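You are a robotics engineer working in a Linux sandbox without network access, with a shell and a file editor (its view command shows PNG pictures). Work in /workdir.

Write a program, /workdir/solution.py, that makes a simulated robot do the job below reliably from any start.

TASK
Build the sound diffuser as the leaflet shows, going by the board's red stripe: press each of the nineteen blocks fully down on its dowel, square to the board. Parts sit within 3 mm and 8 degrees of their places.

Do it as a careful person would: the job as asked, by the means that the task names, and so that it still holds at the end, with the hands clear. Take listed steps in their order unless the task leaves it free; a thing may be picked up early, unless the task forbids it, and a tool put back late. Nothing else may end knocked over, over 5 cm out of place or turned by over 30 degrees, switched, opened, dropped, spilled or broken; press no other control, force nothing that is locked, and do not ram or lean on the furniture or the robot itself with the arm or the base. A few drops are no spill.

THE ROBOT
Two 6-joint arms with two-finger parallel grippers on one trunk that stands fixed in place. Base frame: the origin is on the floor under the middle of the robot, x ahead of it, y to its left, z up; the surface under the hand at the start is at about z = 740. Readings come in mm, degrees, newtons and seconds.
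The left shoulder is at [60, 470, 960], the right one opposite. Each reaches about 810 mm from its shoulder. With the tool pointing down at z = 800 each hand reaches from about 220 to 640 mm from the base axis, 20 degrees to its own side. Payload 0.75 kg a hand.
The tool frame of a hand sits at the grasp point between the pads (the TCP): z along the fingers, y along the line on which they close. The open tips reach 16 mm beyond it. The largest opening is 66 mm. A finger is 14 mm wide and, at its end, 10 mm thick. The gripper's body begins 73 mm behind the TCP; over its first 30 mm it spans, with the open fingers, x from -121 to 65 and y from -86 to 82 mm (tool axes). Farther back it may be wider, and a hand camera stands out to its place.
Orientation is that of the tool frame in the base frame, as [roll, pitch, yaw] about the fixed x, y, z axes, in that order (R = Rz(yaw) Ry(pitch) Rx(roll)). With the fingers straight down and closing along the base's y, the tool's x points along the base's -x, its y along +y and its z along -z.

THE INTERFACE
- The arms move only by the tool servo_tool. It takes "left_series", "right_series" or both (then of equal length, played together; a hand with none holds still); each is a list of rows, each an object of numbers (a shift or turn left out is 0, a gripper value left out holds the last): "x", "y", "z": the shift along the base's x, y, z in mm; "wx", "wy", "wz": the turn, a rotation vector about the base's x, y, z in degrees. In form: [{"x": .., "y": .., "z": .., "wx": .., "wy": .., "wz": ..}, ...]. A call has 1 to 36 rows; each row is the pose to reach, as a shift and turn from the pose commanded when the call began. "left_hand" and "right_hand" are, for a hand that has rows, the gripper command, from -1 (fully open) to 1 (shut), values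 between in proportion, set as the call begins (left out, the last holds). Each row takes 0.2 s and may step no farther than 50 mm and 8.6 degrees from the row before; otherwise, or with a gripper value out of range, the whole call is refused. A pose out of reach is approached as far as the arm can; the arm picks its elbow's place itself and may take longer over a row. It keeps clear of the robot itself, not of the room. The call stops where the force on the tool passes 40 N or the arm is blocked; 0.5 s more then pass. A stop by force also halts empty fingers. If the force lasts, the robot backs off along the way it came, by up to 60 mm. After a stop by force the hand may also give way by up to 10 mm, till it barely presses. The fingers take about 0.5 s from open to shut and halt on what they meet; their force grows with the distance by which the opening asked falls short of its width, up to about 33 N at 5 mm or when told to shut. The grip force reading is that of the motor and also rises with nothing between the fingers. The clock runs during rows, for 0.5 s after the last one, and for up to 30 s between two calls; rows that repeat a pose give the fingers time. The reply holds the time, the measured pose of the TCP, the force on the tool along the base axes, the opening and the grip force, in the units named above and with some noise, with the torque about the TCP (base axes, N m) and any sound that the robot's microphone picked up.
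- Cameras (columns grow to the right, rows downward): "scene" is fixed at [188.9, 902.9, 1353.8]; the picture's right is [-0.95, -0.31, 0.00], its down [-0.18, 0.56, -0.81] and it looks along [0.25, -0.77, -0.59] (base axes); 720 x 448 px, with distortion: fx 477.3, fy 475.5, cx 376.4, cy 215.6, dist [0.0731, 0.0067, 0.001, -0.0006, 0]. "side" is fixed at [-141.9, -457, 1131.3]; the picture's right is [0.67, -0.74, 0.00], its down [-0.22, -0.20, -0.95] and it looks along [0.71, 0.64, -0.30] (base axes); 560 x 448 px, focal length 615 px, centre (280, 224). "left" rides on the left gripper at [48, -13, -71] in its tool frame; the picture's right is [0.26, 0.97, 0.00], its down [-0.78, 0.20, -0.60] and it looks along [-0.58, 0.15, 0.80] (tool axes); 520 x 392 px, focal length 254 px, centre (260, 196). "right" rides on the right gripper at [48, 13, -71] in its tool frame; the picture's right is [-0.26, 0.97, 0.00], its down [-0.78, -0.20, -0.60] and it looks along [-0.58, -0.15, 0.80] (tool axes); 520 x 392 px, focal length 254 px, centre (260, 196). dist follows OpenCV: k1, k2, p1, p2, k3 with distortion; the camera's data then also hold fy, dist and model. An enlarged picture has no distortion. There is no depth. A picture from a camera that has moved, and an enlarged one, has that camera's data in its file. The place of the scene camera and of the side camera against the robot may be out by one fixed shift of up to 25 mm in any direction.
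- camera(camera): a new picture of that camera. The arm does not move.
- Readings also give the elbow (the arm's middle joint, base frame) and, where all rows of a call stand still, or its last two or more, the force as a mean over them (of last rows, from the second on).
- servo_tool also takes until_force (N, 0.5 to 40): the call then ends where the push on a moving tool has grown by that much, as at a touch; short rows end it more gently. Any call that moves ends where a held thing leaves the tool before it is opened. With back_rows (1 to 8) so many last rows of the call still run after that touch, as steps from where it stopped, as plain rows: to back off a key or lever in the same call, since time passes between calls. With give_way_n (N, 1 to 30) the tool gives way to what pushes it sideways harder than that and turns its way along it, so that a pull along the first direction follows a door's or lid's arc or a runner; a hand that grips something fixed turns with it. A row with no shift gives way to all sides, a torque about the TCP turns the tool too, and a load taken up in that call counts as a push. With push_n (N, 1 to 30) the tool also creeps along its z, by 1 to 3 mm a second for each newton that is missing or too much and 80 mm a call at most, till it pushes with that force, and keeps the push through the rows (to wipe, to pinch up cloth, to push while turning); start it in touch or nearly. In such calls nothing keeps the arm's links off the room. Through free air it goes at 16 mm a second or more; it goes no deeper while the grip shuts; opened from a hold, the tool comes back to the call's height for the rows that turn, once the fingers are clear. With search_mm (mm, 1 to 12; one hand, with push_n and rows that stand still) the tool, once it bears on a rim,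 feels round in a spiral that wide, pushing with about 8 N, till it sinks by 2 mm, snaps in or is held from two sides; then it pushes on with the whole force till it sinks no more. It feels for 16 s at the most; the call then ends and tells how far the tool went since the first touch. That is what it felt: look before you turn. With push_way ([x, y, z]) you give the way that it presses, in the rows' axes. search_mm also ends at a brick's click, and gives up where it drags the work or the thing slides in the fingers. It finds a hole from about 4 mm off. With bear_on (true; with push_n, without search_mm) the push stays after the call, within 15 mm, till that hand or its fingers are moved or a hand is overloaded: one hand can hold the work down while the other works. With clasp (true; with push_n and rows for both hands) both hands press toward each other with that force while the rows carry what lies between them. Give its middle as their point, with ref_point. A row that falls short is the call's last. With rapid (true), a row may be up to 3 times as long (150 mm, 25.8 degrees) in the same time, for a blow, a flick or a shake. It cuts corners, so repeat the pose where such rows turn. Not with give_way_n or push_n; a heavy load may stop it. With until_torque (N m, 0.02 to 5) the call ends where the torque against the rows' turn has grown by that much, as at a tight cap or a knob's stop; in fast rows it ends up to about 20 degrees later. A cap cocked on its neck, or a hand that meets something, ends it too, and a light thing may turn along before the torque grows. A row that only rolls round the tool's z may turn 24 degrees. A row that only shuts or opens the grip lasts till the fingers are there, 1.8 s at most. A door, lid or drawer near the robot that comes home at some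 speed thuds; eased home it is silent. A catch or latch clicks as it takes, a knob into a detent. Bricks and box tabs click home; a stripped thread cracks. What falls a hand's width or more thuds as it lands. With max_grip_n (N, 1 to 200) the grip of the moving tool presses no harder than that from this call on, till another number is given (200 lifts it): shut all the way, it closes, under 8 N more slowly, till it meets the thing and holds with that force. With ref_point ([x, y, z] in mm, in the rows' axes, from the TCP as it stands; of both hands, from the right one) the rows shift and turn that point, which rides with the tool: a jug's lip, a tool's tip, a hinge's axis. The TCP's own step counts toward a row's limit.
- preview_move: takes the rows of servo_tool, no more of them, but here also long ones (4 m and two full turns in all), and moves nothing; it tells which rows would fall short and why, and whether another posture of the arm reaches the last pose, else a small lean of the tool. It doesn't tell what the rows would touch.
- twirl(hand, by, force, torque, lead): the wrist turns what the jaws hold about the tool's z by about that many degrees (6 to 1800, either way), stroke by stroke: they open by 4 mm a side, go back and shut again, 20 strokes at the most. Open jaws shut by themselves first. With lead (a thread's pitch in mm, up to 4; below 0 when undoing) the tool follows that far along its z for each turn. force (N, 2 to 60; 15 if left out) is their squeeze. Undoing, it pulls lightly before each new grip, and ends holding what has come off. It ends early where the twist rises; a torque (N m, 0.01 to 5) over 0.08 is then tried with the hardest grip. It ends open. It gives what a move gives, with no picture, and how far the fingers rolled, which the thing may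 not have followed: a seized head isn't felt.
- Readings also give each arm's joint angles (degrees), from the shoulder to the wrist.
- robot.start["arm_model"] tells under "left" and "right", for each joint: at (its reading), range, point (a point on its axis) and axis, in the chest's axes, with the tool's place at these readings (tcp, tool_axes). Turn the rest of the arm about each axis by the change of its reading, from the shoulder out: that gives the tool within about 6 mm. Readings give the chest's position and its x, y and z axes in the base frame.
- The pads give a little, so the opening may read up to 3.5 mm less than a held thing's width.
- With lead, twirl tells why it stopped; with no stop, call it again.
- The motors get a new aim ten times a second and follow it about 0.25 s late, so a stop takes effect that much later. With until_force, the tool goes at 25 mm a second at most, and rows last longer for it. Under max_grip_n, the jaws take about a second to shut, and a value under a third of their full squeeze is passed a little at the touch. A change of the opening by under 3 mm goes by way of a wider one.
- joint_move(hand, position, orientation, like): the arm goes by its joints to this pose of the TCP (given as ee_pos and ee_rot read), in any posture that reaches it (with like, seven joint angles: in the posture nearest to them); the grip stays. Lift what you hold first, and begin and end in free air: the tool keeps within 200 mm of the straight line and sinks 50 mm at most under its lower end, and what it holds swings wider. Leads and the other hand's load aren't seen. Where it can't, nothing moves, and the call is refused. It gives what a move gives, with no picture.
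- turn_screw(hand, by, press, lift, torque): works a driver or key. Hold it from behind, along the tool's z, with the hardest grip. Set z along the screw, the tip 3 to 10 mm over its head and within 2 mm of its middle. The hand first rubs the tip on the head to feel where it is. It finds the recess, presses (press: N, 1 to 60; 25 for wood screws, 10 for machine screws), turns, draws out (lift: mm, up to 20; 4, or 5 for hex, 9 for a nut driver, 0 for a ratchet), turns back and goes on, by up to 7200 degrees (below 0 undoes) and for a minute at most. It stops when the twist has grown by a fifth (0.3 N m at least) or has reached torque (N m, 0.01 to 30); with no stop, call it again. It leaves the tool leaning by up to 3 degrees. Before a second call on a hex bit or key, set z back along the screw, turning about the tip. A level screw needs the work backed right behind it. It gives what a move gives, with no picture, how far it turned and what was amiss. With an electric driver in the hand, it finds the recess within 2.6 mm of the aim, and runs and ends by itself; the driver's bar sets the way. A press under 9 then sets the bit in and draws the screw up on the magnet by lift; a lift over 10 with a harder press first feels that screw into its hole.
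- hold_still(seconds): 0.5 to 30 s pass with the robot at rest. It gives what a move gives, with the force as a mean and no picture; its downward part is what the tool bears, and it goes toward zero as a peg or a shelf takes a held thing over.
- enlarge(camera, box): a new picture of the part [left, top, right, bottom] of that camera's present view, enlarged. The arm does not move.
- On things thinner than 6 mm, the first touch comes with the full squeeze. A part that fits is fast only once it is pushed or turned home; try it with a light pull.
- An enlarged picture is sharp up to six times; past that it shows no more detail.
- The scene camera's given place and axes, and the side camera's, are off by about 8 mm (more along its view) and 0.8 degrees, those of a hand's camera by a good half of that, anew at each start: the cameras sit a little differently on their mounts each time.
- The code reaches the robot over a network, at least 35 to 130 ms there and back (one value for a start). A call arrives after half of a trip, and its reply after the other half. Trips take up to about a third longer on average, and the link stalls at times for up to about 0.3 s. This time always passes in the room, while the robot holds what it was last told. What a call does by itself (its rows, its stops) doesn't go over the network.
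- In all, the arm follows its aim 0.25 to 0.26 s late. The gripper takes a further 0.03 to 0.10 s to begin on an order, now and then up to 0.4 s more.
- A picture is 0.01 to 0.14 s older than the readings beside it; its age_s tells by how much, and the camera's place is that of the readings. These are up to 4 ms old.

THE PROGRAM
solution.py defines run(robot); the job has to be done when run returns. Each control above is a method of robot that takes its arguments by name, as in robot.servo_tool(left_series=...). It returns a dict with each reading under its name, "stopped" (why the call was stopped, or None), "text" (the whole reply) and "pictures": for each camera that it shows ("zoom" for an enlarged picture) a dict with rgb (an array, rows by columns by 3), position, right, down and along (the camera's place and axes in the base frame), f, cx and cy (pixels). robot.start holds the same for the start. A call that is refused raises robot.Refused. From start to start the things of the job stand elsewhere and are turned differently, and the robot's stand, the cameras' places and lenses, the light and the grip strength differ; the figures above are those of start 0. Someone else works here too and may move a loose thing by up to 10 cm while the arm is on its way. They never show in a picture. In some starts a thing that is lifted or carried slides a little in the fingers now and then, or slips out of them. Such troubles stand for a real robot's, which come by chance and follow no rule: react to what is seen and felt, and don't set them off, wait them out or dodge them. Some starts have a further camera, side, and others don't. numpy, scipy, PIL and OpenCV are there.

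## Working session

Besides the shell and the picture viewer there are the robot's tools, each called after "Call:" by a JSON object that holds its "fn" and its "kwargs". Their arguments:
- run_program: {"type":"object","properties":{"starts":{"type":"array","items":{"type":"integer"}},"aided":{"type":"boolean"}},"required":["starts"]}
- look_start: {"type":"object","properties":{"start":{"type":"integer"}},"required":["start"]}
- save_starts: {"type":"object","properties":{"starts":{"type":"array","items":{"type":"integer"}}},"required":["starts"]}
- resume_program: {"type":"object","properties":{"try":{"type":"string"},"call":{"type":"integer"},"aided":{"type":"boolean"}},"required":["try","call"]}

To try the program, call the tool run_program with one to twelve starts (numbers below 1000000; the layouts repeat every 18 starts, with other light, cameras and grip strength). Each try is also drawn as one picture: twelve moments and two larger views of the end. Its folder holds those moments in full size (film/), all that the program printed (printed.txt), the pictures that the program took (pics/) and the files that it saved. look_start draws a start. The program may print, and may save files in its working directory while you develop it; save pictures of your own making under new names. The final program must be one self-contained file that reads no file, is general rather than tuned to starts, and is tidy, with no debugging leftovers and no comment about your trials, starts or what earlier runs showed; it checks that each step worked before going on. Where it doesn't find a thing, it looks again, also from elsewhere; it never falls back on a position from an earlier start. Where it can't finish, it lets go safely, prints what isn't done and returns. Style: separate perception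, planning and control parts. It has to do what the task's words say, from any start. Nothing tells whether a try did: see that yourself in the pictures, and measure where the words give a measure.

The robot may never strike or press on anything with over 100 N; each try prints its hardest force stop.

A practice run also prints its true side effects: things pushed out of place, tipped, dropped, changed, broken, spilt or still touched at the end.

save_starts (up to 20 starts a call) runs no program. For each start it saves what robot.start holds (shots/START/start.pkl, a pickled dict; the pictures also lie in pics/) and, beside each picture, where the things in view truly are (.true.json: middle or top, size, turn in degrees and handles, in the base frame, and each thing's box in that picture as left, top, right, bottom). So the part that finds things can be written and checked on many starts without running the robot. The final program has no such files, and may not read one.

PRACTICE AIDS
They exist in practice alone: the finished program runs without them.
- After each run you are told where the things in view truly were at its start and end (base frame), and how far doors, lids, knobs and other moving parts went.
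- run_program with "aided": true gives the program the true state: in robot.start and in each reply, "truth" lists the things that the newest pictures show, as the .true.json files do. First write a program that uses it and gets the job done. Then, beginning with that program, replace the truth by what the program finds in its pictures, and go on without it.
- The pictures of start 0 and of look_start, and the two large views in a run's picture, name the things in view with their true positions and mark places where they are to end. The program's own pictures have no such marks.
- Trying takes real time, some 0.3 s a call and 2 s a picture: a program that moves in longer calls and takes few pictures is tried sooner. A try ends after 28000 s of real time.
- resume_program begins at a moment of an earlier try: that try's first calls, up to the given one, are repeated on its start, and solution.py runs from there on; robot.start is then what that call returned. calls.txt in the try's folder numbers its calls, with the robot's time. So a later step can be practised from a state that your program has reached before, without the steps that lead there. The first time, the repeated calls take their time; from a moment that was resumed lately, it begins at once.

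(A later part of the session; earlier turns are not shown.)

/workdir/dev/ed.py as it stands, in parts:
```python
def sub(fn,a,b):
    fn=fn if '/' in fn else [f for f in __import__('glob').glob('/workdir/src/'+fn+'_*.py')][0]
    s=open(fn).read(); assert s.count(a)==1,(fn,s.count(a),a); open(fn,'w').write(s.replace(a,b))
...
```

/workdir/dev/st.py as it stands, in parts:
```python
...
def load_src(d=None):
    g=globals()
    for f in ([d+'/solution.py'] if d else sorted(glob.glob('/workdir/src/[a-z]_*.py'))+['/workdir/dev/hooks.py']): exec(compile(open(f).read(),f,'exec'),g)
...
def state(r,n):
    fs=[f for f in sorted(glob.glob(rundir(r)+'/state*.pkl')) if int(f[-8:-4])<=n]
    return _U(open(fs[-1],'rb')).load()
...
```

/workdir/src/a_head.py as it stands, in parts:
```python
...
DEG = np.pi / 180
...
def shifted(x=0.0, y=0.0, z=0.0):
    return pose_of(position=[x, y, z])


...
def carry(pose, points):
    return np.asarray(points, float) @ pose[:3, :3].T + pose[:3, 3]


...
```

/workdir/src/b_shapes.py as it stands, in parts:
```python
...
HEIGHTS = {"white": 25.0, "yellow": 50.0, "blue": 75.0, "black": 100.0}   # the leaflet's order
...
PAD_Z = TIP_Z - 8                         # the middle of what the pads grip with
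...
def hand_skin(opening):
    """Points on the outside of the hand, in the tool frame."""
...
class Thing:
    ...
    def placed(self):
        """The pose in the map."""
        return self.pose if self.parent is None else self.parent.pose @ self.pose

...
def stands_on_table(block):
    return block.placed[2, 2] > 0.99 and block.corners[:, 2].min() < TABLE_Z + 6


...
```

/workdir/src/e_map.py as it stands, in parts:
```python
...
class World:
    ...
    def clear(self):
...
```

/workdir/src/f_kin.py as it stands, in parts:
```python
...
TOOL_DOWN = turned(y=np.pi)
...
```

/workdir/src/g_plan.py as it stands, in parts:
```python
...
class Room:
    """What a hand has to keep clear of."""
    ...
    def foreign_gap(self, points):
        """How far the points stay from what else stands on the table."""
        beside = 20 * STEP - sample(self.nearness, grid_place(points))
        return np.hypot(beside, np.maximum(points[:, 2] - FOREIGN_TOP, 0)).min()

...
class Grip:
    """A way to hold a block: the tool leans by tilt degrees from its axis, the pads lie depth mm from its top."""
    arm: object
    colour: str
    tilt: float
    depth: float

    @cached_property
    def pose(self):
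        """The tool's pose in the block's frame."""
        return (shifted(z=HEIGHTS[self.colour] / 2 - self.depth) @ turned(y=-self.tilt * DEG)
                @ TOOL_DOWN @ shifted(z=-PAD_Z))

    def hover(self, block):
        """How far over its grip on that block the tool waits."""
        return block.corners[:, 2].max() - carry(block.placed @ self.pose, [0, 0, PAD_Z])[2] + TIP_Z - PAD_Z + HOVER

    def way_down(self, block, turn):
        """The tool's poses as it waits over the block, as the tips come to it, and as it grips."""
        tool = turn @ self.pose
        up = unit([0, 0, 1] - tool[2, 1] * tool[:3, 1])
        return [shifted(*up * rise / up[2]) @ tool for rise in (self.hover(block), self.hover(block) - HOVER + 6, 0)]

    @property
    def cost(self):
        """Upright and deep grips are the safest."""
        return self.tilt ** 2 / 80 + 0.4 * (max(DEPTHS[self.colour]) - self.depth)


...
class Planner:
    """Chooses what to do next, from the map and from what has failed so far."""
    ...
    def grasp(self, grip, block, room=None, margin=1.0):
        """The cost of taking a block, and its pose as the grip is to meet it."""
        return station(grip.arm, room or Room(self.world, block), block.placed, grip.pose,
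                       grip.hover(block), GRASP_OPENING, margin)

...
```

```bash
cd /workdir; cat src/j_job*
```

```text
# ======================================================================================
# The job: looking
# ======================================================================================

# Tool poses that together overlook all the table in reach: x, y, z, yaw and outward lean (degrees)
SURVEY = {
    "left": [(300, 200, 1060, 0, 0), (400, 200, 1040, 0, 15), (420, 120, 1000, -80, 0), (300, 20, 1020, 0, 0),
             (420, 330, 1000, 80, 0), (400, 430, 1030, 0, 15), (290, 450, 1040, 20, 0)],
    "right": [(300, -40, 1020, 0, 0), (400, -120, 1020, 0, 15), (420, -120, 1000, -70, 0), (300, -200, 1020, 0, 0)],
}
SURVEY_OFFSETS = ((0, 0, 0, 0, 0), (-20, 60, 10, 15, 8), (-30, -60, -20, -15, -8), (-40, 0, 20, 30, 0))
PARKS = {"left": (300, 450, 1000, 0, 0), "right": (300, -400, 1020, 0, 0)}


class GiveUp(Exception):
    """The job cannot be finished."""


def tool_pose(x, y, z, yaw, lean):
    return shifted(x, y, z) @ turned(z=yaw * DEG) @ turned(y=-lean * DEG) @ TOOL_DOWN


class Scout:
    """Moves the hands about in free air, and keeps the map up to date."""

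    def __init__(self, robot):
        self.robot = robot
        self.arms = [Arm(robot, side) for side in ("left", "right")]
        self.world = World(self.arms)
        self.planner = Planner(self.world, self.arms)
        self.readings = Counter()       # of the leaflet
        self.parked = set()

    def park(self, arm):
        if arm not in self.parked:
            arm.travel(route(arm, Room(self.world), tool_pose(*PARKS[arm.side])))
            self.parked.add(arm)

    def go(self, arm, goal):
        """Takes a hand to a pose, with the other one out of the way."""
        for other in self.arms:
            if other is not arm:
                self.park(other)
        self.parked.discard(arm)
        arm.travel(route(arm, Room(self.world), goal))

    def look(self, arm):
        """Takes a picture into the map; tells whether it could be placed there."""
        view, joints = arm.view_of(arm.snapshot())
        if arm.load:
            if not arm.holds_block():
                raise Setback("the block has left the fingers")
            share, pose = fit_load(view, arm.mount, arm.load, self.world.blocks)
            arm.load_seen = share > 0.7
            if arm.load_seen:
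                arm.load.pose = pose
            view.add_riders(carry_planes(inverse(arm.mount), arm.load.solids))
        return self._observe(arm, view, joints)

    def _observe(self, arm, view, joints):
        world = self.world
        if not world.observe(view, arm.calibration, joints, arm.mount):
            return False
        self.planner.eyes.append(view.eye)
        if world.leaflet and not world.plan:
            plan = read_plan(view, world.leaflet, world.blocks)
            if plan:
                self.readings[tuple(plan.items())] += 1
                if self.readings[tuple(plan.items())] > max(1, self.readings.total() / 2):
                    world.set_plan(plan)
        return True

    def look_at(self, points, distance, **wishes):
        arm, tool = self.planner.viewpoint(np.reshape(points, (-1, 3)), distance, **wishes)
        if arm is None:
            return False
        self.go(arm, clear_above(arm, Room(self.world), tool))
        return self.look(arm)

    def survey(self):
        """Maps the table from above; starts afresh, with further pictures, till they agree."""
        pictures = {arm: [] for arm in self.arms}
        for offset in SURVEY_OFFSETS:
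            self.world.clear()
            for arm in self.arms:
                arm.set_opening(FULL_OPENING)
                arm.take_bearings()
            for arm in self.arms:
                fresh = []
                for place in SURVEY[arm.side]:
                    self.go(arm, tool_pose(*np.add(place, offset)))
                    fresh.append(arm.snapshot())
                pictures[arm] = fresh + pictures[arm]
            if all(self._calibrate(arm, pictures[arm]) for arm in self.arms) and len(self.world.loose) >= 10:
                return True
        raise GiveUp("the board and its blocks are not to be found")

    def _calibrate(self, arm, pictures):
        """Sets an arm's camera on its fingers, and takes the pictures into the map; tells whether most fit."""
        arm.mount, merit = calibrate_mount(pictures, arm.nominal_mount, arm.opening)
        if merit < 0.9:
            return False
        arm.grey = table_grey([arm.view_of(picture)[0] for picture in pictures])
        pending = pictures
        for _ in range(2):
            pending = [picture for picture in pending if not self._observe(arm, *arm.view_of(picture))]
        return len(pending) <= len(pictures) / 2

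    def read_leaflet(self):
        world = self.world
        for _ in range(10):
            if world.plan:
                return True
            if world.leaflet:
                self.look_at(plan_points(world.leaflet, rectangle(0, BOARD_HALF)[:4]), 230)
            else:
                self.look_at(world.board.middle + [190, -60, 60], 330)
        raise GiveUp("the leaflet could not be read")

    def seek(self, colours, looks):
        """Looks where the table has not shown yet, till no block of these colours is lacking."""
        searched = []
        while any(self.world.lacking(colour) > 0 for colour in colours) and len(searched) < looks:
            searched.append(self.planner.blind_spot(searched))
            self.look_at(searched[-1] + grid_of((-20, 20), (-20, 20), 30), 230)

    def look_for_holes(self):
        """Looks at the ends of the fallen blocks, till it shows which end has the hole."""
        world = self.world
        for block, end in itertools.product(world.loose, (1, -1)):
            if block in world.loose and not stands_upright(block) and block not in world.hole_sought:
                face = carry(block.placed, grid_of((-9, 9), (-9, 9), end * HEIGHTS[block.colour] / 2))
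                self.look_at(face, 220, facing=end * block.placed[:3, 2])
                if end < 0:
                    world.hole_sought.add(block)

    def look_again(self, colour):
        """Looks from a new side at the board and at each loose block of a colour."""
        self.look_at_board()
        for block in [block for block in self.world.loose if block.colour == colour]:
            self.look_at(block.corners + 4 * unit(block.corners - block.middle), 200)

    def look_at_board(self, arms=None):
        """Looks at the board, from one side after another, till it shows where it lies."""
        for _ in range(6):
            self.look_at(self.world.board.corners[1::2] + [0, 0, 40], 250, arms=arms)
            if self.world.confirms_board():
                return
        raise GiveUp("the board is not to be found")


# ======================================================================================
# The job: handling the blocks
# ======================================================================================

PUSHES = (5.0, 10.0, 15.0, 20.0)    # N
# Where a block that catches on an edge is tried next, round by round
NUDGES = (((0, 0), (0, 0), (0, 1.5), (0, -1.5), (1.5, 0), (-1.5, 0)),
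          ((0, 0), (1.5, 1.5), (-1.5, -1.5), (-1.5, 1.5), (1.5, -1.5)),
          ((0, 0), (0, 2.8), (0, -2.8), (2.8, 0), (-2.8, 0)))


class Handler:
    """Takes single blocks, and presses them onto the board or sets them on the table."""

    def __init__(self, scout):
        self.scout, self.world, self.planner = scout, scout.world, scout.planner

    def pick(self, grip, block):
        """Comes over a block, makes sure by sight that it is there, and grips it."""
        arm, world = grip.arm, self.world

        def grasp():
            turn = self.planner.grasp(grip, block, margin=0)[1] if block in world.blocks else None
            if turn is None:
                raise Setback(f"a {block.colour} block is not free to take where it was")
            return turn, grip.way_down(block, turn)

        arm.set_opening(GRASP_OPENING)
        for attempt in range(4):
            self.scout.go(arm, shifted(z=12 * (attempt % 2)) @ grasp()[1][0])
            self.scout.look(arm)
            turn, (hover, brink, tool) = grasp()
            twist = twist_between(arm.tool, hover)
            if world.confirms(block) and np.linalg.norm(twist[:2]) < 8 and np.linalg.norm(twist[3:]) < 8 * DEG:
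                break
        else:
            world.lose(block)
            raise Setback(f"a {block.colour} block does not show where it was")
        arm.settle(brink, 1.8)
        arm.settle(tool, 2.5, tries=2)
        if np.linalg.norm(arm.miss(tool) * [1, 1, 0.7]) > 4:
            raise Setback("the fingers did not get down round the block")
        arm.latched = block in world.latched
        arm.set_opening(0)
        if not arm.holds_block():
            raise Setback("the fingers did not close on the block")
        world.remove(block)
        place = carry(inverse(arm.tool), turn[:3, 3]) * [1, 0, 1]
        arm.load, arm.load_seen = new_block(block.colour, pose_of(grip.pose[:3, :3].T, place)), False

    def _aim(self, arm, cell):
        """A function that gives the tool's pose with the held block's foot so high over its seat."""
        turn = self.planner.seating(arm, inverse(arm.load.pose), cell, margin=0)[1]
        if turn is None:
            raise Setback("the hand has no room at the dowel")
        board = self.world.board
        seat = inverse(board.pose) @ turn
        return lambda height, aside=(0, 0): board.pose @ shifted(*aside, height) @ seat @ inverse(arm.load.pose)

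    def seat(self, arm, cell):
        """Lowers the held block past its neighbours onto its dowel, presses it down and lets go."""
        levels = gates(self.world, cell)
        for nudges in NUDGES:
            aim = self._line_up(arm, cell, *levels[0])
            if all(self._pass(arm, aim, *level, nudges) for level in levels) and self._press(arm, aim, cell):
                return self._leave_seated(arm, cell)
            self.world.board_touched()
            arm.glide(shifted(z=-arm.miss(aim(levels[0][0] + 12))[2]) @ arm.tool)
        raise Setback(f"a {arm.load.colour} block would not go down on its dowel")

    def reseat(self, arm, cell):
        """Squares and presses a block that has been gripped on its dowel."""
        self._press(arm, self._aim(arm, cell), cell)
        self._leave_seated(arm, cell)

    def _line_up(self, arm, cell, height, aside):
        """Brings the held block just over its cell, till pictures confirm the board and the block."""
        world, scout = self.world, self.scout
        scout.go(arm, clear_above(arm, Room(world), drawn_back(arm, self._aim(arm, cell)(height))))
        scout.look(arm)
        if not (world.confirms_board() and arm.load_seen):
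            scout.look_at_board([arm])
        if not arm.load_seen:
            raise Setback("the block does not show in the fingers")
        aim = self._aim(arm, cell)
        for attempt in range(5):
            miss = arm.miss(aim(height + 5, aside))
            if attempt and np.linalg.norm(miss[:2]) < 2 and miss[2] > -3:
                return aim
            if not attempt or np.linalg.norm(miss[:2]) > 6 or miss[2] < -3:
                scout.go(arm, aim(height + 11, aside))
            arm.settle(aim(height + 5, aside), 1.2)
            scout.look(arm)
            if world.board_lost:
                break
        raise Setback("the block could not be lined up with its dowel")

    @staticmethod
    def _pass(arm, aim, height, aside, nudges):
        """Lowers the held block's foot past a neighbour's top, or the dowel's; tells whether it got by."""
        for nudge in nudges:
            arm.settle(aim(height + 4, aside + nudge), 0.9)
            arm.glide(aim(height - 6, aside + nudge), 4)
            if arm.miss(aim(height))[2] < -3:
                return True
        return False

    def _press(self, arm, aim, cell):
        """Presses harder and harder till the block snaps home, or is seen to be fully down.

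        The lightest push stays on, since a block that is lifted by a hair comes unlatched.
        """
        for push in PUSHES:
            arm.glide(aim(-1), 3, push)
            if arm.latched:
                break
        if push > PUSHES[0]:
            arm.glide(aim(-1), 3, PUSHES[0])
        if arm.latched:
            return True
        self.scout.look(arm)
        return np.less(self.world.seat_error(arm.tool @ arm.load.pose, cell), SEEN_DOWN).all()

    def _leave_seated(self, arm, cell):
        self.world.board_touched()
        self._let_go(arm, RELEASE_OPENING)
        self.world.add_seated(cell, arm.latched)
        self.scout.look(arm)

    @staticmethod
    def _let_go(arm, opening):
        """Opens the fingers and lifts them clear of the block; gives the block's pose."""
        block = new_block(arm.load.colour, arm.tool @ arm.load.pose)
        arm.set_opening(opening)
        arm.load = None
        tips = carry(arm.tool, hand_skin(opening))[:, 2].min()
        arm.glide(shifted(z=block.corners[:, 2].max() + HOVER - tips) @ arm.tool)
        return block.pose

    def put_down(self, arm, spot):
        """Sets the held block on a spot of the table. If it does not show in the fingers, feels for the table."""
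        world, colour = self.world, arm.load.colour

        def aim():
            room = Room(world)
            turn = station(arm, room, spot, inverse(arm.load.pose), 20, GRASP_OPENING, 0)[1]
            if turn is None or room.gap(carry(shifted(z=10) @ turn, block_skin(colour))) < 6:
                raise Setback("the spot on the table is not free")
            return turn @ inverse(arm.load.pose)

        self.planner.bad_spots.append(spot[:3, 3])      # till the block is down
        self.scout.go(arm, clear_above(arm, Room(world), aim()))
        self.scout.look(arm)
        tool = aim()
        highest = 0 if arm.load_seen else arm.slide_room
        self.scout.go(arm, shifted(z=highest + 20) @ tool)
        arm.settle(shifted(z=highest + 7) @ tool, 2.5)
        for height in np.arange(highest, -7, -6):
            arm.glide(shifted(z=height) @ tool, 3, 2.0)
            if arm.miss(shifted(z=height) @ tool)[2] > (-1 if arm.load_seen else 3):
                break
        if not arm.holds_block():
            raise Setback("the block has left the fingers")
        self.planner.bad_spots.pop()
        place = self._let_go(arm, GRASP_OPENING)[:2, 3]
        world.add_loose(new_block(colour, pose_of(spot[:3, :3], [*place, spot[2, 3]])), ON_TABLE + spread(2, yaw=3))
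        self.scout.look(arm)

    def free_hands(self):
        """Sets down what a hand still holds, and leaves the hands open."""
        for arm in self.scout.arms:
            if arm.load and not arm.holds_block():
                self.world.forget_near(arm.tool[:3, 3])
                arm.load = None
            if arm.load:
                hold = [(arm, inverse(arm.load.pose))]
                spots = (self.planner.spot_for(arm.load, hold, lie, arm.tool[:3, 3])[1]
                         for lie in (STANDING, LYING, UPSIDE_DOWN))
                spot = next((spot for spot in spots if spot is not None), None)
                if spot is None:
                    raise GiveUp("there is no spot to set a block down")
                self.put_down(arm, spot)
            elif arm.opening < RELEASE_OPENING - 2:
                arm.set_opening(RELEASE_OPENING)


# ======================================================================================
# The job: the whole of it
# ======================================================================================

class Builder:
    """Builds the diffuser colour by colour, in the leaflet's order."""

    MOST_SETBACKS, MOST_STEPS, MOST_MENDS, MOST_STALLS = 40, 150, 2, 5

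    def __init__(self, robot):
        self.scout = Scout(robot)
        self.world, self.planner = self.scout.world, self.scout.planner
        self.handler = Handler(self.scout)
        self.setbacks = self.stalls = 0
        self.mends = Counter()
        self.inspected = None       # the seated blocks at the last inspection

    def build(self):
        for stage in (self.scout.survey, self.scout.read_leaflet, self._seek_all, self._advance):
            if not any(self._attempt(stage) for _ in range(self.MOST_STEPS)):
                raise GiveUp("the job takes too many steps")

    def _seek_all(self):
        self.scout.seek(HEIGHTS, 10)
        return True

    def _attempt(self, step):
        """Does a step, and tells whether its stage is finished. After a setback it frees the hands."""
        try:
            return step()
        except Setback as setback:
            print("Trying again:", setback)
            self.setbacks += 1
            if self.setbacks > self.MOST_SETBACKS:
                raise GiveUp("too many steps went wrong") from setback
            return self._attempt(self.handler.free_hands)

    def _advance(self):
        """Does the next thing that is needed; tells whether the job is finished."""
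        world = self.world
        if world.board_lost:
            self.scout.look_at_board()
        for cell in world.faulty_cells():
            move = self.mends[cell] < self.MOST_MENDS and self.planner.regrip(cell)
            if move:
                self.mends[cell] += 1
                return self._make(move, self.handler.reseat)
        colour = next((colour for colour in HEIGHTS if world.open_cells(colour)), None)
        between_colours = colour is None or len(world.open_cells(colour)) == COUNTS[colour]
        if between_colours and world.seated and self.inspected != set(world.seated.values()):
            self.inspected = set(world.seated.values())
            for _ in range(2):
                self.scout.look_at_board()
            return False
        if colour is None:
            return True
        self.scout.seek(HEIGHTS if world.suspect.any() else [colour], 6)
        self.scout.look_for_holes()
        move = self.planner.next_move(colour)
        self.stalls = 0 if move else self.stalls + 1
        if move:
            return self._make(move, self.handler.seat)
        if self.stalls > self.MOST_STALLS:
            raise GiveUp(f"no {colour} block can be brought to its dowel")
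        self.scout.look_again(colour)
        return False

    def _make(self, move, seat):
        """Makes a move; if it fails, the planner shuns that way from then on."""
        blame = move.block
        try:
            self.handler.pick(move.grip, move.block)
            if move.cell is None:
                self.handler.put_down(move.grip.arm, move.spot)
            else:
                blame = move.cell
                seat(move.grip.arm, move.cell)
        except Setback:
            self.planner.failures[blame, move.grip.arm, move.grip.tilt] += 1
            raise
        return False

    def leave(self):
        """Sets down what is still held, and takes the hands away."""
        for _ in range(4):
            try:
                self.handler.free_hands()
                for arm in self.scout.arms:
                    self.scout.park(arm)
                return
            except (Setback, GiveUp) as trouble:
                print("While leaving:", trouble)

    def report(self):
        world = self.world
        if not world.plan:
            print("Not done: no block has been set")
            return
        faults = [f"no {colour} block at (column, row) {cell}" for colour in HEIGHTS for cell in world.open_cells(colour)]
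        faults += [f"the block at (column, row) {cell} may not be square and fully down" for cell in world.faulty_cells()]
        print("Not done: " + "; ".join(faults) if faults else "Done: all nineteen blocks are pressed home")


def run(robot):
    builder = Builder(robot)
    try:
        builder.build()
    except GiveUp as reason:
        print("Stopping:", reason)
    finally:
        builder.leave()
    builder.report()
```

```bash
cd /workdir; cat src/e_map*
```

```text
# ======================================================================================
# Perception: the map, and where the hands truly are in it
# ======================================================================================

class Calibration:
    """Where a tool truly is for given joint readings.

    The unknowns are the zero of each joint, the offsets of the tool and of the shoulder,
    and a small rest that holds only near the posture of the last picture.
    """

    REST = spread(0.6, 0.6, 0.15, 0.15)
    PRIOR = np.r_[np.array([1, 1, 1, 2.5, 2.5, 4]) * DEG, spread(4, 4, 0.6, 0.6), spread(4, 4, 0.4, 0.4), REST]
    size = len(PRIOR)

    def __init__(self, chain):
        self.chain = chain
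        self.errors = np.zeros(self.size)
        self.last_joints = np.zeros(6)

    def adjust(self, step):
        self.errors = self.errors + step

    def _ends(self, errors):
        shoulder = shifted(*self.chain.shoulder)
        return nudged(shoulder, errors[12:18]) @ inverse(shoulder), nudged(np.eye(4), errors[6:12])

    def tool(self, joints, errors=None):
        errors = self.errors if errors is None else errors
        base, offset = self._ends(errors)
        return nudged(base @ self.chain.forward(joints + errors[:6]) @ offset, errors[18:])

    def reading_for(self, tool):
        """The joint readings at which the tool truly has this pose."""
        base, offset = self._ends(self.errors)
        return self.chain.joints(inverse(base) @ nudged(tool, -self.errors[18:]) @ inverse(offset)) - self.errors[:6]

    def slopes(self, joints, mount):
        """The camera's twist for a small change of each unknown."""
        here = self.tool(joints) @ mount
        return np.array([twist_between(here, self.tool(joints, self.errors + step) @ mount) / 1e-4
                         for step in np.eye(self.size) * 1e-4]).T

    def fade(self, joints):
        """Forgets the rest as far as the arm has moved; gives what is kept and the new doubt."""
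        kept = np.exp(-0.1 - np.linalg.norm(joints - self.last_joints) / (30 * DEG))
        self.last_joints = joints
        scale = np.r_[np.ones(18), np.full(6, kept)]
        self.errors = self.errors * scale
        drift = np.r_[np.full(6, 0.01 * DEG), spread(0.03, 0.03, 0.005, 0.005), spread(0.03, 0.03)]
        return scale, np.r_[drift, self.REST * np.sqrt(1 - kept ** 2)]


class Belief:
    """One covariance for the poses of all things and the calibrations of both arms."""

    def __init__(self):
        self.members, self.covariance = [], np.zeros((0, 0))

    def rows(self, *members):
        first = dict(zip(self.members, np.cumsum([0] + [member.size for member in self.members])))
        return np.array([first[member] + k for member in members for k in range(member.size)], int)

    def add(self, member, sigma):
        self.members.append(member)
        self.covariance = np.pad(self.covariance, (0, member.size))
        self.loosen(member, sigma)

    def drop(self, member):
        rows = self.rows(member)
        self.covariance = np.delete(np.delete(self.covariance, rows, 0), rows, 1)
        self.members.remove(member)

    def loosen(self, member, sigma, scale=1.0):
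        rows = self.rows(member)
        self.covariance[rows] *= np.reshape(scale, (-1, 1))
        self.covariance[:, rows] *= scale
        self.covariance[rows, rows] += sigma ** 2

    def prior(self, calibration, slopes, things):
        """How the camera and the things hang on all unknowns, and their covariance."""
        matrix = np.zeros((6 + 6 * len(things), len(self.covariance)))
        matrix[:6, self.rows(calibration)] = slopes
        matrix[np.arange(6, len(matrix)), self.rows(*things)] = 1
        return matrix, matrix @ self.covariance @ matrix.T

    def update(self, matrix, prior, fit):
        gain = np.linalg.solve(prior, matrix @ self.covariance).T
        step = gain @ fit.step
        self.covariance = self.covariance - gain @ (prior - fit.covariance) @ gain.T
        self.covariance = (self.covariance + self.covariance.T) / 2
        for member in self.members:
            member.adjust(step[self.rows(member)])


SEEN_DOWN, PLAINLY_OFF = (2.5, 2.5, 5 * DEG), (3.0, 4.0, 5 * DEG)      # limits to a block's seat error


class World:
    """All that the pictures have shown."""

    UNKNOWN = ON_TABLE + spread(60, yaw=30)

    def __init__(self, arms):
        self.arms = arms
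        self.clear()

    def clear(self):
        self.belief = Belief()
        for arm in self.arms:
            arm.calibration.errors[:] = 0
            self.belief.add(arm.calibration, Calibration.PRIOR)
        self.board = self.leaflet = self.plan = None
        self.loose, self.seated = [], {}
        self.latched = set()                    # the blocks that were heard to snap home
        self.hole_sought = set()                # the blocks whose ends have been looked at
        self.fit = Fit({}, {}, None, None)      # of the last picture
        self.board_lost = False
        self.bare = np.zeros((len(WORK_Y), len(WORK_X)), bool)      # seen to be table
        self.strange = np.zeros_like(self.bare)                     # seen to be something else
        self.suspect = np.zeros(self.bare.shape)                    # how likely a lost block lies there

    @property
    def blocks(self):
        return self.loose + list(self.seated.values())

    @property
    def things(self):
        return [thing for thing in (self.board, self.leaflet) if thing] + self.blocks

    @property
    def table(self):
        """A mask of the work area's grid that the table spans."""
        mask = np.zeros(self.bare.shape, np.uint8)
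        if self.bare.any():
            cv2.fillConvexPoly(mask, cv2.convexHull(np.argwhere(self.bare)[:, ::-1].astype(np.int32)), 1)
        return mask

    @property
    def foreign(self):
        """Where something stands on the table that is not known as part of the kit."""
        odd = self.strange & ~self.bare & (cv2.erode(self.table, disc(4)) > cv2.dilate(footprints(self.things), disc(3)))
        return cv2.morphologyEx(odd.astype(np.uint8), cv2.MORPH_OPEN, disc(4)) > 0

    def free_places(self, block, radius):
        """Points of the table with bare room of that radius for the block, and some more."""
        others = [thing for thing in self.things if thing is not block]
        ground = cv2.morphologyEx((self.bare & (self.suspect < 0.2)).astype(np.uint8), cv2.MORPH_CLOSE, disc(3))
        cells = int(radius / STEP)
        free = cv2.erode(ground, disc(cells + 3), borderValue=0) > cv2.dilate(footprints(others), disc(cells + 7))
        return grid_of(WORK_X, WORK_Y, TABLE_Z)[::4, ::4][free[::4, ::4]]

    def lacking(self, colour):
        """How many blocks of a colour are neither on the table, nor on the board, nor in a hand."""
        held = [arm.load for arm in self.arms if arm.load]
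        return COUNTS[colour] - sum(block.colour == colour for block in self.blocks + held)

    def open_cells(self, colour):
        return [cell for cell in self.plan if self.plan[cell] == colour and cell not in self.seated]

    def confirms(self, *things):
        """Did the last picture show these things where they are believed to be?"""
        return self.fit.count(*things) >= 25 and self.fit.share(*things) > 0.6

    def confirms_board(self):
        return self.confirms(self.board, *self.seated.values())

    def set_plan(self, plan):
        self.plan = plan
        self._show_dowels()

    def _show_dowels(self):
        self.board.shape = board_shape(tuple(cell for cell in self.plan if cell not in self.seated))

    def add_loose(self, block, sigma=UNKNOWN):
        self.loose.append(block)
        self.belief.add(block, sigma)

    def add_seated(self, cell, latched):
        block = self.seated[cell] = new_block(self.plan[cell], seat_pose(cell, self.plan[cell]), self.board)
        self.belief.add(block, spread(0.7, 3, 1.5, 3))
        self._show_dowels()
        if latched:
            self.latched.add(block)

    def seat_error(self, pose, cell):
        """How far a block lies beside its seat, above it, and turned from it."""
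        local = inverse(self.board.pose @ seat_pose(cell, self.plan[cell])) @ pose
        return np.linalg.norm(local[:2, 3]), local[2, 3], abs(wrapped(yaw_of(local), QUARTER))

    def faulty_cells(self):
        """Where a block was not heard to snap home, or does not look square and fully down."""
        return [cell for cell, block in self.seated.items()
                if block not in self.latched or np.greater(self.seat_error(block.placed, cell), PLAINLY_OFF).any()]

    def remove(self, block):
        self.belief.drop(block)
        self.loose = [other for other in self.loose if other is not block]
        self.seated = {cell: other for cell, other in self.seated.items() if other is not block}
        if self.plan:
            self._show_dowels()

    def lose(self, block):
        """A block is not where it was."""
        self.remove(block)
        self.forget_near(block.middle)

    def forget_near(self, place):
        """A block may now lie anyhow near this place, so the table there has to be seen again."""
        distance = np.linalg.norm(grid_of(WORK_X, WORK_Y, 0)[..., :2] - place[:2], axis=2)
        ours = cv2.dilate(self.table, disc(8)) > cv2.dilate(self.foreign.astype(np.uint8), disc(12))
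        self.suspect = np.maximum(self.suspect, np.exp(-distance / 90) * ours)

    def board_touched(self):
        self.belief.loosen(self.board, spread(1.5, yaw=0.7))

    def observe(self, view, calibration, joints, mount):
        """Takes in a picture from a hand's camera; tells whether it could be placed in the map."""
        scale, drift = calibration.fade(joints)
        self.belief.loosen(calibration, drift, scale)
        view.pose = anchor = calibration.tool(joints) @ mount
        slopes = calibration.slopes(joints, mount)
        self.fit = Fit({}, {}, None, None)
        if self.board is None:
            self.board = find_board(view, spread(8, 8, 3, 0.1))
            if self.board is None:
                return False
            self.belief.add(self.board, self.UNKNOWN)
        things = [t for t in self.things if view.inside(view.project(carry(t.placed, t.shape.points))).any()]
        if self.board not in things:
            things.insert(0, self.board)
        for thing in things:
            self.belief.loosen(thing, spread(0.15, 0.2, 0.2, 0.4) if thing.parent else spread(0.3, yaw=0.25))
        priors = {thing: thing.pose for thing in self.things}

        def fitted(things, reaches):
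            matrix, prior = self.belief.prior(calibration, slopes, things)
            others = [thing for thing in self.things if thing not in things]
            poses = [anchor] + [priors.setdefault(thing, thing.pose) for thing in things]
            return matrix, prior, refine(view, things, prior, others, reaches, poses)

        doubt = self._aim_doubt(self.belief.prior(calibration, slopes, things)[1])
        unsure = doubt > 2.5
        if unsure:
            aim_camera(view, things, min(doubt, 12))
        *_, fit = fitted(things, (11, 7, 4, 2) if doubt > 1.5 else (7, 4, 2))
        placed = not unsure or (fit.count(*things) > 12 * min(doubt, 10) and fit.share(*things) > 0.65)
        if placed:
            things = self._revise(view, things, fit, priors, anchor if not unsure else view.pose)
            matrix, prior, self.fit = fitted(things, (4, 2))
        for thing, pose in priors.items():
            thing.pose = pose
        if placed:
            self.belief.update(matrix, prior, self.fit)
            calibration.errors[18:] += twist_between(calibration.tool(joints), view.pose @ inverse(mount))
            self._note_table(view)
            self._note_holes(view)
            self._note_seated()
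        return placed

    @staticmethod
    def _aim_doubt(prior):
        """By how many degrees at the most the camera's aim may be out against the things."""
        sigma = np.sqrt(np.diag(np.linalg.inv(np.linalg.inv(prior)[:6, :6])))
        return 3 * (sigma[3:].max() + sigma[:3].max() / 300) / DEG

    def _revise(self, view, things, fit, priors, camera):
        """Follows things that have been moved and takes in new ones; gives those to be fitted."""
        seated = list(self.seated.values())
        if fit.count(self.board, *seated) >= 30 and view.overlooks(self.board):
            self.board_lost = fit.share(self.board, *seated) < 0.5
        if self.board_lost:
            self._follow_board(view, priors, camera)
        else:
            for block in seated:
                if fit.count(block) >= 20 and fit.share(block) < 0.3 and self._is_gone(view, block, 0.2):
                    self.lose(block)
        weak = [t for t in self.loose + [self.leaflet] if fit.count(t) >= 20 and fit.share(t) < 0.55]
        for thing in weak:
            thing.pose = priors[thing]
        for block in [thing for thing in weak if thing.colour]:
            if self._is_gone(view, block, 0.6):
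                self.lose(block)
        fresh = self._discover(view, [thing for thing in self.things if thing not in weak])
        for block in self.loose:
            if block in weak and not stands_free(block, fresh):
                self.remove(block)
        for block, doubt in fresh.items():
            self._take_in(block, doubt, fit)
        fresh = list(fresh) + self._revise_leaflet(view, self.leaflet is None or self.leaflet in weak)
        left_out = weak + ([self.board] + seated if self.board_lost else [])
        return [thing for thing in things + fresh if thing in self.things and thing not in left_out]

    def _follow_board(self, view, priors, camera):
        seated = list(self.seated.values())
        view.pose = camera
        for thing in [self.board] + seated:
            thing.pose = priors[thing]
        if follow_board(view, self.board, seated, self.loose):
            self.board_lost, priors[self.board] = False, self.board.pose
            self.belief.loosen(self.board, self.UNKNOWN)

    def _is_gone(self, view, block, least_colour):
        seen, coloured = colour_share(view, block, self.things)
        return view.overlooks(block) and seen > 0.4 and coloured < least_colour

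    def _revise_leaflet(self, view, missing):
        """Seeks the leaflet anew if it is missing, or if it cannot be read where it is believed to be."""
        if not missing and (self.plan or read_plan(view, self.leaflet, self.blocks)):
            return []
        card = find_leaflet(view, self.board, self.blocks)
        if card is None or not (missing or read_plan(view, card, self.blocks)):
            return []
        if self.leaflet:
            self.belief.drop(self.leaflet)
        self.leaflet = card
        self.belief.add(card, spread(60, 1, 0.7, 30))
        return [card]

    def _discover(self, view, known):
        """Unknown blocks, each with the doubt about its pose. Fallen ones are sought only where one was lost."""
        area, fresh = self.suspect > 0.02, {}
        for colour in reversed(HEIGHTS):
            others = known + list(fresh)
            finds = {block: (merit, self.UNKNOWN) for block, merit in find_resting(view, colour, STANDING, others).items()}
            if area.any() and self.lacking(colour) > 0:
                finds |= {block: (merit, self.UNKNOWN) for block, merit in find_resting(view, colour, LYING, others).items()
                          if (footprints([block]) & area).any()}
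                sure = [block for block in finds if finds[block][0] > 0.88]
                finds |= {block: (merit - 0.03, 2 * LEANING)
                          for block, merit in find_leaning(view, colour, others + sure, area).items()}
            for block in sorted(finds, key=lambda block: -finds[block][0]):
                if stands_free(block, fresh):
                    fresh[block] = finds[block][1]
        return fresh

    def _take_in(self, block, doubt, fit):
        """One block too many is a known one that has been moved, if one is near and unseen."""
        def distance(other):
            return np.linalg.norm(other.middle - block.middle)

        twins = [other for other in self.loose
                 if other.colour == block.colour and fit.share(other) < 0.55 and distance(other) < 140]
        if self.lacking(block.colour) <= 0 and twins:
            self.remove(min(twins, key=distance))
        self.add_loose(block, doubt)

    def _note_holes(self, view):
        """Turns a block round in the map if its hole shows to be at the other end."""
        for block in filter(self.confirms, self.loose):
            top, bottom = [hole_contrast(view, block, end, self.things) for end in (1, -1)]
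            if top is not None or bottom is not None:
                self.hole_sought.add(block)
            if (top is not None and top > 0.25) or (bottom is not None and bottom < 0.08):
                block.pose = block.pose @ UPSIDE_DOWN

    def _note_seated(self):
        """A block that is found on a dowel for its colour counts as seated, though not as pressed home."""
        for block in filter(stands_upright, self.loose):
            for cell in self.open_cells(block.colour) if self.plan else ():
                beside, above, _ = self.seat_error(block.placed, cell)
                if beside < 3 and above < DOWEL_LENGTH - 4:
                    self.remove(block)
                    self.add_seated(cell, latched=False)
                    self.seated[cell].pose = inverse(self.board.pose) @ block.pose

    def _note_table(self, view):
        """Notes where the table shows bare, and where something that is not of the kit."""
        grid = grid_of(WORK_X, WORK_Y, TABLE_Z)
        pixels = view.project(grid)
        steep = np.linalg.norm(grid[..., :2] - view.eye[:2], axis=2) < 1.3 * (view.eye[2] - TABLE_Z)
        seen = (sample(cv2.erode(view.past(self.things), disc(3)), pixels) > 0.9) & steep
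        bare = cv2.morphologyEx(sample(view.colours["table"], pixels), cv2.MORPH_OPEN, disc(3)) > 0.9
        self.bare |= seen & bare
        self.strange |= seen & ~bare
        self.suspect *= ~(seen & bare) & any(self.lacking(colour) > 0 for colour in HEIGHTS)
```

```bash
cd /workdir; cat dev/st.py; cat dev/ed.py; cat dev/x_sab.py; cat dev/t21.py; ls runs 2>/dev/null | tail -20; ls
```

```text
"""helpers: load a state of a run"""
import sys,glob,pickle,cv2,os
def load_src(d=None):
    g=globals()
    for f in ([d+'/solution.py'] if d else sorted(glob.glob('/workdir/src/[a-z]_*.py'))+['/workdir/dev/hooks.py']): exec(compile(open(f).read(),f,'exec'),g)
def rundir(r): return sorted(glob.glob('/workdir/runs/'+r+'*'))[0]
def state(r,n):
    fs=[f for f in sorted(glob.glob(rundir(r)+'/state*.pkl')) if int(f[-8:-4])<=n]
    return _U(open(fs[-1],'rb')).load()
def log(r): return pickle.load(open(rundir(r)+'/log.pkl','rb'))
def pic(L,n):
    (c,p),=L[n][2]['pictures'].items(); return dict(p,rgb=cv2.imdecode(p['rgb'],1))
def topview(W,fn='/workdir/v/t.png',extra=()):
    im=np.dstack([W.bare*60,W.bare*60,W.bare*60+W.foreign*150]).astype(np.uint8);k=2.5*0.8
    im=cv2.resize(im,None,fx=k,fy=k,interpolation=cv2.INTER_NEAREST)
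    C={'white':(255,255,255),'yellow':(0,220,255),'blue':(255,100,0),'black':(0,0,0),None:(40,80,120)}
    for t in W.things:
        h=cv2.convexHull(np.round(grid_place(t.corners)*k).astype(np.int32));cv2.fillConvexPoly(im,h,C[t.colour]);cv2.polylines(im,[h],True,(0,255,0))
    for p in extra:
        x,y=np.round(grid_place(p)*k).astype(int)
        if 0<=y<im.shape[0] and 0<=x<im.shape[1]: im[y,x]=(255,0,255)
    im=np.ascontiguousarray(im.transpose(1,0,2)[::-1,::-1])
    if fn: cv2.imwrite(fn,im)
    return im
def sub(fn,a,b):
    fn=fn if '/' in fn else [f for f in __import__('glob').glob('/workdir/src/'+fn+'_*.py')][0]
    s=open(fn).read(); assert s.count(a)==1,(fn,s.count(a),a); open(fn,'w').write(s.replace(a,b))
def between(fn,a,b,new):
    fn=fn if '/' in fn else [f for f in __import__('glob').glob('/workdir/src/'+fn+'_*.py')][0]
    s=open(fn).read(); assert s.count(a)==1,(fn,s.count(a),a); i=s.index(a); j=s.index(b,i) if b else len(s); open(fn,'w').write(s[:i]+new+s[j:])


# ---- dev: deliberate drops and faked moves
_SAB=dict(p=0.13,drops=5,board=1,loose=2,rng=None,target=None)
_tr=Arm.travel
def _travel(self,route):
    B=_SAB;W=_S[0].world
    if B['rng'] is None: B['rng']=np.random.default_rng(int(abs(_R[0].start['left_ee_pos'][0])*10)+int(_R[0].start['pictures']['scene']['rgb'].sum())%1000)
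    r=B['rng']
    if self.load and B['drops']>0 and len(route)>12 and r.random()<B['p']*(1.5 if self.load.colour=='white' else 1):
        B['drops']-=1;k=int(r.integers(3,len(route)));self.follow(route[:k])
        _say('SABOTAGE drop',self.load.colour,(self.tool@self.load.pose)[:3,3].round())
        self._send([self.command],**{self.side+'_hand':1-2*38/66});self._send([self.command]*2);self._send([self.command],**{self.side+'_hand':1})
        self.command,self.command_known=self.reading,False
        raise Setback('the held thing left')
    if self.load and B['board']>0 and len(route)>20 and r.random()<0.1:
        B['board']-=1;_tr(self,route);a=r.uniform(0,7);d=r.uniform(40,100)
        W.board.pose=nudged(W.board.pose,np.r_[d*np.cos(a),d*np.sin(a),0,0,0,r.uniform(-15,15)*DEG]);_say('SABOTAGE board',round(d));return
    _tr(self,route)
    if not self.load and B['loose']>0 and B['target'] in W.loose and r.random()<0.12:
        b=B['target'];old=b.pose
        for _ in range(20):
            a=r.uniform(0,7);d=r.uniform(20,100);b.pose=nudged(old,np.r_[d*np.cos(a),d*np.sin(a),0,0,0,r.uniform(-1,1)])
            if stands_free(b,[t for t in W.things if t is not b]): break
        B['loose']-=1;_say('SABOTAGE loose',b.colour,round(d))
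Arm.travel=_travel
_pk=Handler.pick
def _pick(self,grip,block): _SAB['target']=block;_pk(self,grip,block)
Handler.pick=_pick
exec(open('dev/t20.py').read().split("if __name__")[0])
O=[o for o in pickle.load(open('dev/t20.pkl','rb')) if o[1]=='miss'];ims=[]
for c,w,k,p in O:
    v,known,blocks=load(S[k]);b=min(blocks,key=lambda b:np.linalg.norm(b.middle-p));others=known+[o for o in blocks if o is not b]
    f=refine_one(v,b,ON_TABLE+spread(4,yaw=6),others);cs=colour_share(v,b,others)
    ps=[len(q) for q in patches(v,v.colours[c]*v.past_riders,TABLE_Z+HEIGHTS[c],18) if np.linalg.norm((q-b.middle)[:,:2],axis=1).min()<4]
    im=np.hstack([sample(a,v.project(b.middle)+grid_of(np.arange(-40,40),np.arange(-40,40),0)[...,:2]) for a in (v.rgb[...,::-1].copy(),np.dstack([v.colours[c]*255]*3))]).astype(np.uint8)
    im=np.vstack([im,np.zeros((14,160,3),np.uint8)]);cv2.putText(im,'%d %.2f %.2f %s'%(k,f.share(b),cs[1],ps),(0,91),0,.4,(0,255,255));ims.append(im)
ims+=[ims[0]*0]*(-len(ims)%9);cv2.imwrite('v/t.png',np.vstack([np.hstack(ims[i:i+9]) for i in range(0,len(ims),9)]))
015_start109
015_start111
015_start112
015_start114
015_start116
015_start117
015_start118
016_start1
016_start103
016_start118
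017_start1
018_start1
018_start103
018_start118
019_start100
019_start101
019_start102
019_start104
019_start105
019_start106
dev
old
pics
runs
shots
solution.py
src
start0
tile.py
v
```

```bash
cd /workdir; cat dev/hooks.py; cat dev/s.sh; cat dev/t13.py
```

```text
# ---- development hooks ----
import pickle as _pickle, time as _time, traceback as _tb
np.set_printoptions(precision=2,suppress=True,linewidth=200)
class Rec:
    def __init__(s,robot):
        s._r=robot; s.start=robot.start; s.Refused=robot.Refused; s.log=[('start',{},robot.start)]; s.t=0
    def __getattr__(s,n):
        f=getattr(s._r,n)
        def g(**k):
            r=f(**k); s.t=r.get('time_s',s.t); q=dict(r)
            if 'pictures' in q: q['pictures']={c:dict(p,rgb=cv2.imencode('.png',p['rgb'])[1]) for c,p in q['pictures'].items()}
            s.log.append((n,k,q)); return r
        return g
    def save(s):
        _pickle.dump(s.log,open('log.pkl','wb'))
_R=[None];_OUT=['']
def _say(*a): print('[%d %.0fs]'%(len(_R[0].log)-1,_R[0].t),*a)
def _draw(view,things,im,col,others=()):
    if things:
        e=visible_edges(view,things,others)
        if len(e.thing):
            for p in view.project(e.in_map(things)[0]):
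                x,y=np.round(p).astype(int); im[y,x]=col
_obs=Scout._observe
def _observe(self,arm,view,joints):
    W=self.world;P=view.pose;t=_time.process_time();ok=_obs(self,arm,view,joints);n=len(_R[0].log)-1
    im=view.rgb.astype(np.uint8);_draw(view,W.things,im,(0,255,0))
    if arm.load:
        Q,r=view.pose,view.riders;view.pose=arm.mount;view.riders=r[:-1];_draw(view,[arm.load],im,(255,0,255));view.pose,view.riders=Q,r
    _observe.n+=1
    cv2.putText(im,str(n),(4,385),0,.6,(255,255,0),2)
    cv2.imwrite(_OUT[0]+'look%04d_%03d.jpg'%(n,_observe.n),im[...,::-1],[1,92])
    _say(' look',arm.side[0],int(ok),twist_between(P,view.pose)/ROW_UNITS,W.fit.count(*W.things),'%.2f'%W.fit.share(*W.things),[W.lacking(c) for c in HEIGHTS],'LOST'*int(W.board_lost),'%.1fs'%(_time.process_time()-t))
    return ok
_observe.n=0;Scout._observe=_observe
_fl=fit_load
def fit_load(view,mount,load,others):
    s,p=_fl(view,mount,load,others);_say(' load',twist_between(load.pose,p)/ROW_UNITS,'%.2f'%s);return s,p
_cm=calibrate_mount
def calibrate_mount(p,nominal,o):
    m,s=_cm(p,nominal,o);_say('mount',twist_between(nominal,m)/ROW_UNITS,s);return m,s
_hc=hole_contrast
def hole_contrast(view,block,end,others):
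    c=_hc(view,block,end,others)
    if c is not None and (end<0 or abs(c)>0.1): _say(' hole',block.colour,block.middle.round(),end,'%.2f'%c,'FLIP'*int(c>0.25 if end>0 else c<0.08))
    return c
_nm=Planner.next_move
def _next(self,colour):
    t=_time.process_time();m=_nm(self,colour)
    _say('MOVE',colour,m and (round(m.cost,1),m.block.middle.round(),m.grip.arm.side,m.grip.tilt,m.grip.depth,m.cell,None if m.spot is None else m.spot[:2,3]),'%.1fs'%(_time.process_time()-t));return m
Planner.next_move=_next
_gl=Arm.glide
def _glide(self,goal,step=8.0,push=0.0):
    try: _gl(self,goal,step,push)
    finally: _say('  glide z%.1f'%goal[2,3],push or '',twist_between(goal,self.tool)/ROW_UNITS,np.array(_R[0].log[-1][2][self.side+'_contact_force']),'L'*self.latched,' '.join(re.findall(r'heard: (.*)',_R[0].log[-1][2]['text'])))
Arm.glide=_glide
_seat=Handler._leave_seated
def _seat2(self,arm,cell):
    _seat(self,arm,cell);W=self.world
    if cell in W.seated: _say('SEATED',cell,np.array(W.seat_error(W.seated[cell].placed,cell))/[1,1,DEG],arm.latched)
Handler._leave_seated=_seat2
_rs=Handler.reseat
def _rs2(self,arm,cell): _say('MEND',cell);_rs(self,arm,cell)
Handler.reseat=_rs2
_init=Scout.__init__;_S=[None]
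def _init2(self,robot): _init(self,robot);_S[0]=self
Scout.__init__=_init2
class _P(_pickle.Pickler):
    def persistent_id(s,o): return 'robot' if o is _R[0] else 'cls '+o.__name__ if isinstance(o,type) and globals().get(o.__name__) is o and o.__name__[0]!='_' and o not in (Counter,Rotation) else None
class _U(_pickle.Unpickler):
    def persistent_load(s,p): return _R[0] if p=='robot' else globals()[p[4:]]
_at=Builder._attempt
def _attempt(self,step,*a):
    _P(open(_OUT[0]+'state%04d.pkl'%(len(_R[0].log)-1),'wb')).dump(self.scout);return _at(self,step,*a)
Builder._attempt=_attempt
_run=run
def run(robot):
    _R[0]=robot=robot if hasattr(type(robot),'replay') else Rec(robot);t=_time.time()
    try: _run(robot)
    except Exception: print(_tb.format_exc())
    finally: robot.save()
    W=_S[0].world
    E=np.array([W.seat_error(b.placed,c) for c,b in W.seated.items()]+[(0,0,0)])
    _say('END seated',len(W.seated),'worst',np.abs(E).max(0)/[1,1,DEG],'real %.0fs cpu %.0fs'%(_time.time()-t,_time.process_time()))
    cv2.imwrite(_OUT[0]+'grid.png',np.dstack([W.bare*120,W.bare*120+footprints(W.things)*100,W.foreign*255]).astype(np.uint8))
    if not _OUT[0]: print('\n'*3000)
#!/bin/sh
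for d in /workdir/runs/$1*; do echo "== $d"; grep -v '^$' $d/printed.txt | sed 's/np.float64//g; s/array//g' | awk '/^\[/{n=$1} !/ glide | look | load |MOVE|SEATED|mount| hole .* -1 [0-9.]* *$|^    /{if($0~/^\[/)print;else print n,$0}' | cut -c1-150 | uniq -f1 -c | sed 's/^ *1 //; s/^ *//' | tail -${2:-25}; done
# dry run of the planner on the true layouts (number) or on a run's first map (name)
exec(open('/workdir/dev/st.py').read());load_src();exec(open('dev/lib.py').read().replace("for _f in sorted","for _f in 0*sorted"))
Planner.next_move=_nm
class Fake:
    def __init__(s,r): s.start=r
for s in sys.argv[1:]:
    if s.isdigit():
        sc=Scout(Fake(pickle.load(open(f'shots/{s}/start.pkl','rb'))));W=sc.world;P=sc.planner
        th=truth_things(start_truth(s));W.board=th[0];W.belief.add(W.board,spread());W.set_plan(TRUE_PLAN)
        for t in th[1:]: W.add_loose(t)
        for k in range(W.lacking('black')): W.add_loose(new_block('black',shifted(480+70*(k%2),W.board.middle[1]+(-1)**(k//2)*160,790)))
        W.loose=[b for b in W.loose if stands_free(b,[o for o in W.loose if o is not b and o.colour!='black'])]
        W.bare[:,(WORK_X>min(t.middle[0] for t in th[1:])-35)&(WORK_X<600)]=True
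    else:
        sc=_U(open([f for f in sorted(glob.glob(rundir(s)+'/state*.pkl'))][1 if s>'013' else 0],'rb')).load();W=sc.world;P=sc.planner;W.unlatched=set()
    out=[];t0=time.time();tm=0
    for c in HEIGHTS:
        while W.open_cells(c) and any(b.colour==c for b in W.loose):
            t=time.time();m=P.next_move(c);tm=max(tm,time.time()-t)
            if m is None:
                out.append('FAIL'+c);f=lambda d:[(g.arm.side[0],g.tilt,g.depth,int(x)) for g,x in d.items()]
                for b in W.loose:
                    if b.colour==c: print(c,b.middle,yaw_of(b.pose)/DEG,f(P._picks(b)))
                for cell in W.open_cells(c): print(cell,carry(W.board.pose,[*cell_centre(cell),0]),f(P._options(P._grips(c),cell,lambda g:P.seating(g.arm,g.pose,cell)))[:3])
                break
            W.remove(m.block);W.bare|=cv2.dilate(footprints([m.block]),disc(4))>0
            if m.cell: W.add_seated(m.cell,True)
            else: W.add_loose(new_block(m.block.colour,m.spot))
            if m.cost>25 or not m.cell: out.append('%s%s%d%s(%d)'%(m.block.colour[:3]+'!'*(m.block.colour!=c),m.grip.arm.side[0].upper(),m.grip.tilt,'' if m.cell else '>',m.cost))
            if len(out)>40: break
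    print(s,'%.0fs max %.1f'%(time.time()-t0,tm),' '.join(out))
```

```bash
cd /workdir; cp -r src old/src_ctx6; python3 - <<'E'
exec(open('/workdir/dev/ed.py').read())
sub('g','''    """A way to hold a block: the tool leans by tilt degrees from its axis, the pads lie depth mm from its top."""
    arm: object
    colour: str
    tilt: float
    depth: float
''','''    """A way to hold a block."""
    arm: object
    colour: str
    tilt: float         # of the tool against the block's axis, in degrees
    depth: float        # of the pads, from the block's top
    shy: float = 0.0    # by how much the fingers stay back from there
''')
sub('g',"@ TOOL_DOWN @ shifted(z=-PAD_Z))","@ TOOL_DOWN @ shifted(z=-PAD_Z - self.shy))")
E
cat > dev/t22.py <<'E'
exec(open('/workdir/dev/st.py').read());load_src()
Planner.next_move=_nm
for r,n in (('019_start105',203),('019_start106',378),('019_start102',563),('019_start100',9999)):
    sc=state(r,n);W=sc.world;P=sc.planner;P.failures.clear()
    for b in W.loose:
        if not stands_on_table(b):
            print(r,b.colour,b.middle,b.placed[:3,2]);room=Room(W,b);H=HEIGHTS[b.colour];out=[]
            for arm,tilt,d,shy in itertools.product(P.arms,range(-170,181,10),sorted({11,H/2,H-11}),(0,5,10)):
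                g=Grip(arm,b.colour,tilt,d,shy);c,t=P.grasp(g,b,room)
                if t is not None: out.append((arm.side[0],tilt,d,shy,int(c),int(np.arccos(-(t@g.pose)[2,2])/DEG),int(room.foreign_gap(carry(t@g.pose,hand_skin(44))))))
            print(sorted(out,key=lambda o:o[4])[:24],len(out))
E
python3 dev/t22.py
```

```text
019_start105 white [321.2   62.12 770.73] [-0.  0.  1.]
[('l', -10, 11, 10, 12, 9, 27), ('l', 0, 11, 10, 12, 0, 21), ('l', -20, 11, 10, 13, 19, 30), ('r', 20, 11, 10, 16, 19, 30), ('r', -20, 11, 10, 17, 19, 30), ('r', -10, 11, 10, 17, 9, 27), ('r', 10, 11, 10, 17, 9, 27), ('r', -30, 11, 10, 18, 29, 32), ('r', 30, 11, 10, 18, 29, 32), ('l', 10, 11, 10, 19, 10, 13), ('r', 40, 11, 10, 20, 39, 36), ('l', 20, 11, 10, 24, 19, 47), ('r', 0, 11, 10, 27, 0, 22), ('l', 30, 11, 10, 61, 30, 0), ('l', 40, 11, 10, 63, 40, 0), ('l', 50, 11, 10, 65, 50, 0), ('r', 50, 11, 10, 67, 50, 0)] 17
019_start106 yellow [511.33 174.26 780.87] [-0.83  0.55 -0.  ]
[] 0
019_start102 blue [568.72 101.22 756.79] [-0.57 -0.82 -0.  ]
[] 0
019_start100 white [ 409.71 -210.63  757.05] [ 0.61 -0.8  -0.  ]
[('r', -120, 11, 10, 3, 29, 12), ('r', -120, 12.5, 5, 3, 29, 10), ('r', -120, 12.5, 10, 3, 29, 13), ('r', -120, 14.0, 5, 3, 29, 11), ('r', -120, 14.0, 10, 3, 29, 14), ('r', -120, 11, 5, 5, 29, 9), ('r', 120, 11, 10, 6, 29, 12), ('r', 120, 12.5, 5, 6, 29, 10), ('r', 120, 12.5, 10, 6, 29, 13), ('r', 120, 14.0, 5, 6, 29, 11), ('r', 120, 14.0, 10, 6, 29, 14), ('r', 130, 11, 5, 7, 39, 18), ('r', 130, 11, 10, 7, 39, 20), ('r', 130, 12.5, 5, 7, 39, 19), ('r', 130, 12.5, 10, 7, 39, 21), ('r', 130, 14.0, 5, 7, 39, 20), ('r', 130, 14.0, 10, 7, 39, 22), ('r', 140, 11, 5, 7, 49, 18), ('r', 120, 11, 5, 8, 29, 9), ('r', 140, 12.5, 5, 8, 49, 19), ('r', -120, 14.0, 0, 9, 29, 9), ('r', 130, 11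, 0, 9, 39, 15), ('r', 130, 12.5, 0, 9, 39, 16), ('r', 130, 14.0, 0, 9, 39, 18)] 175
```

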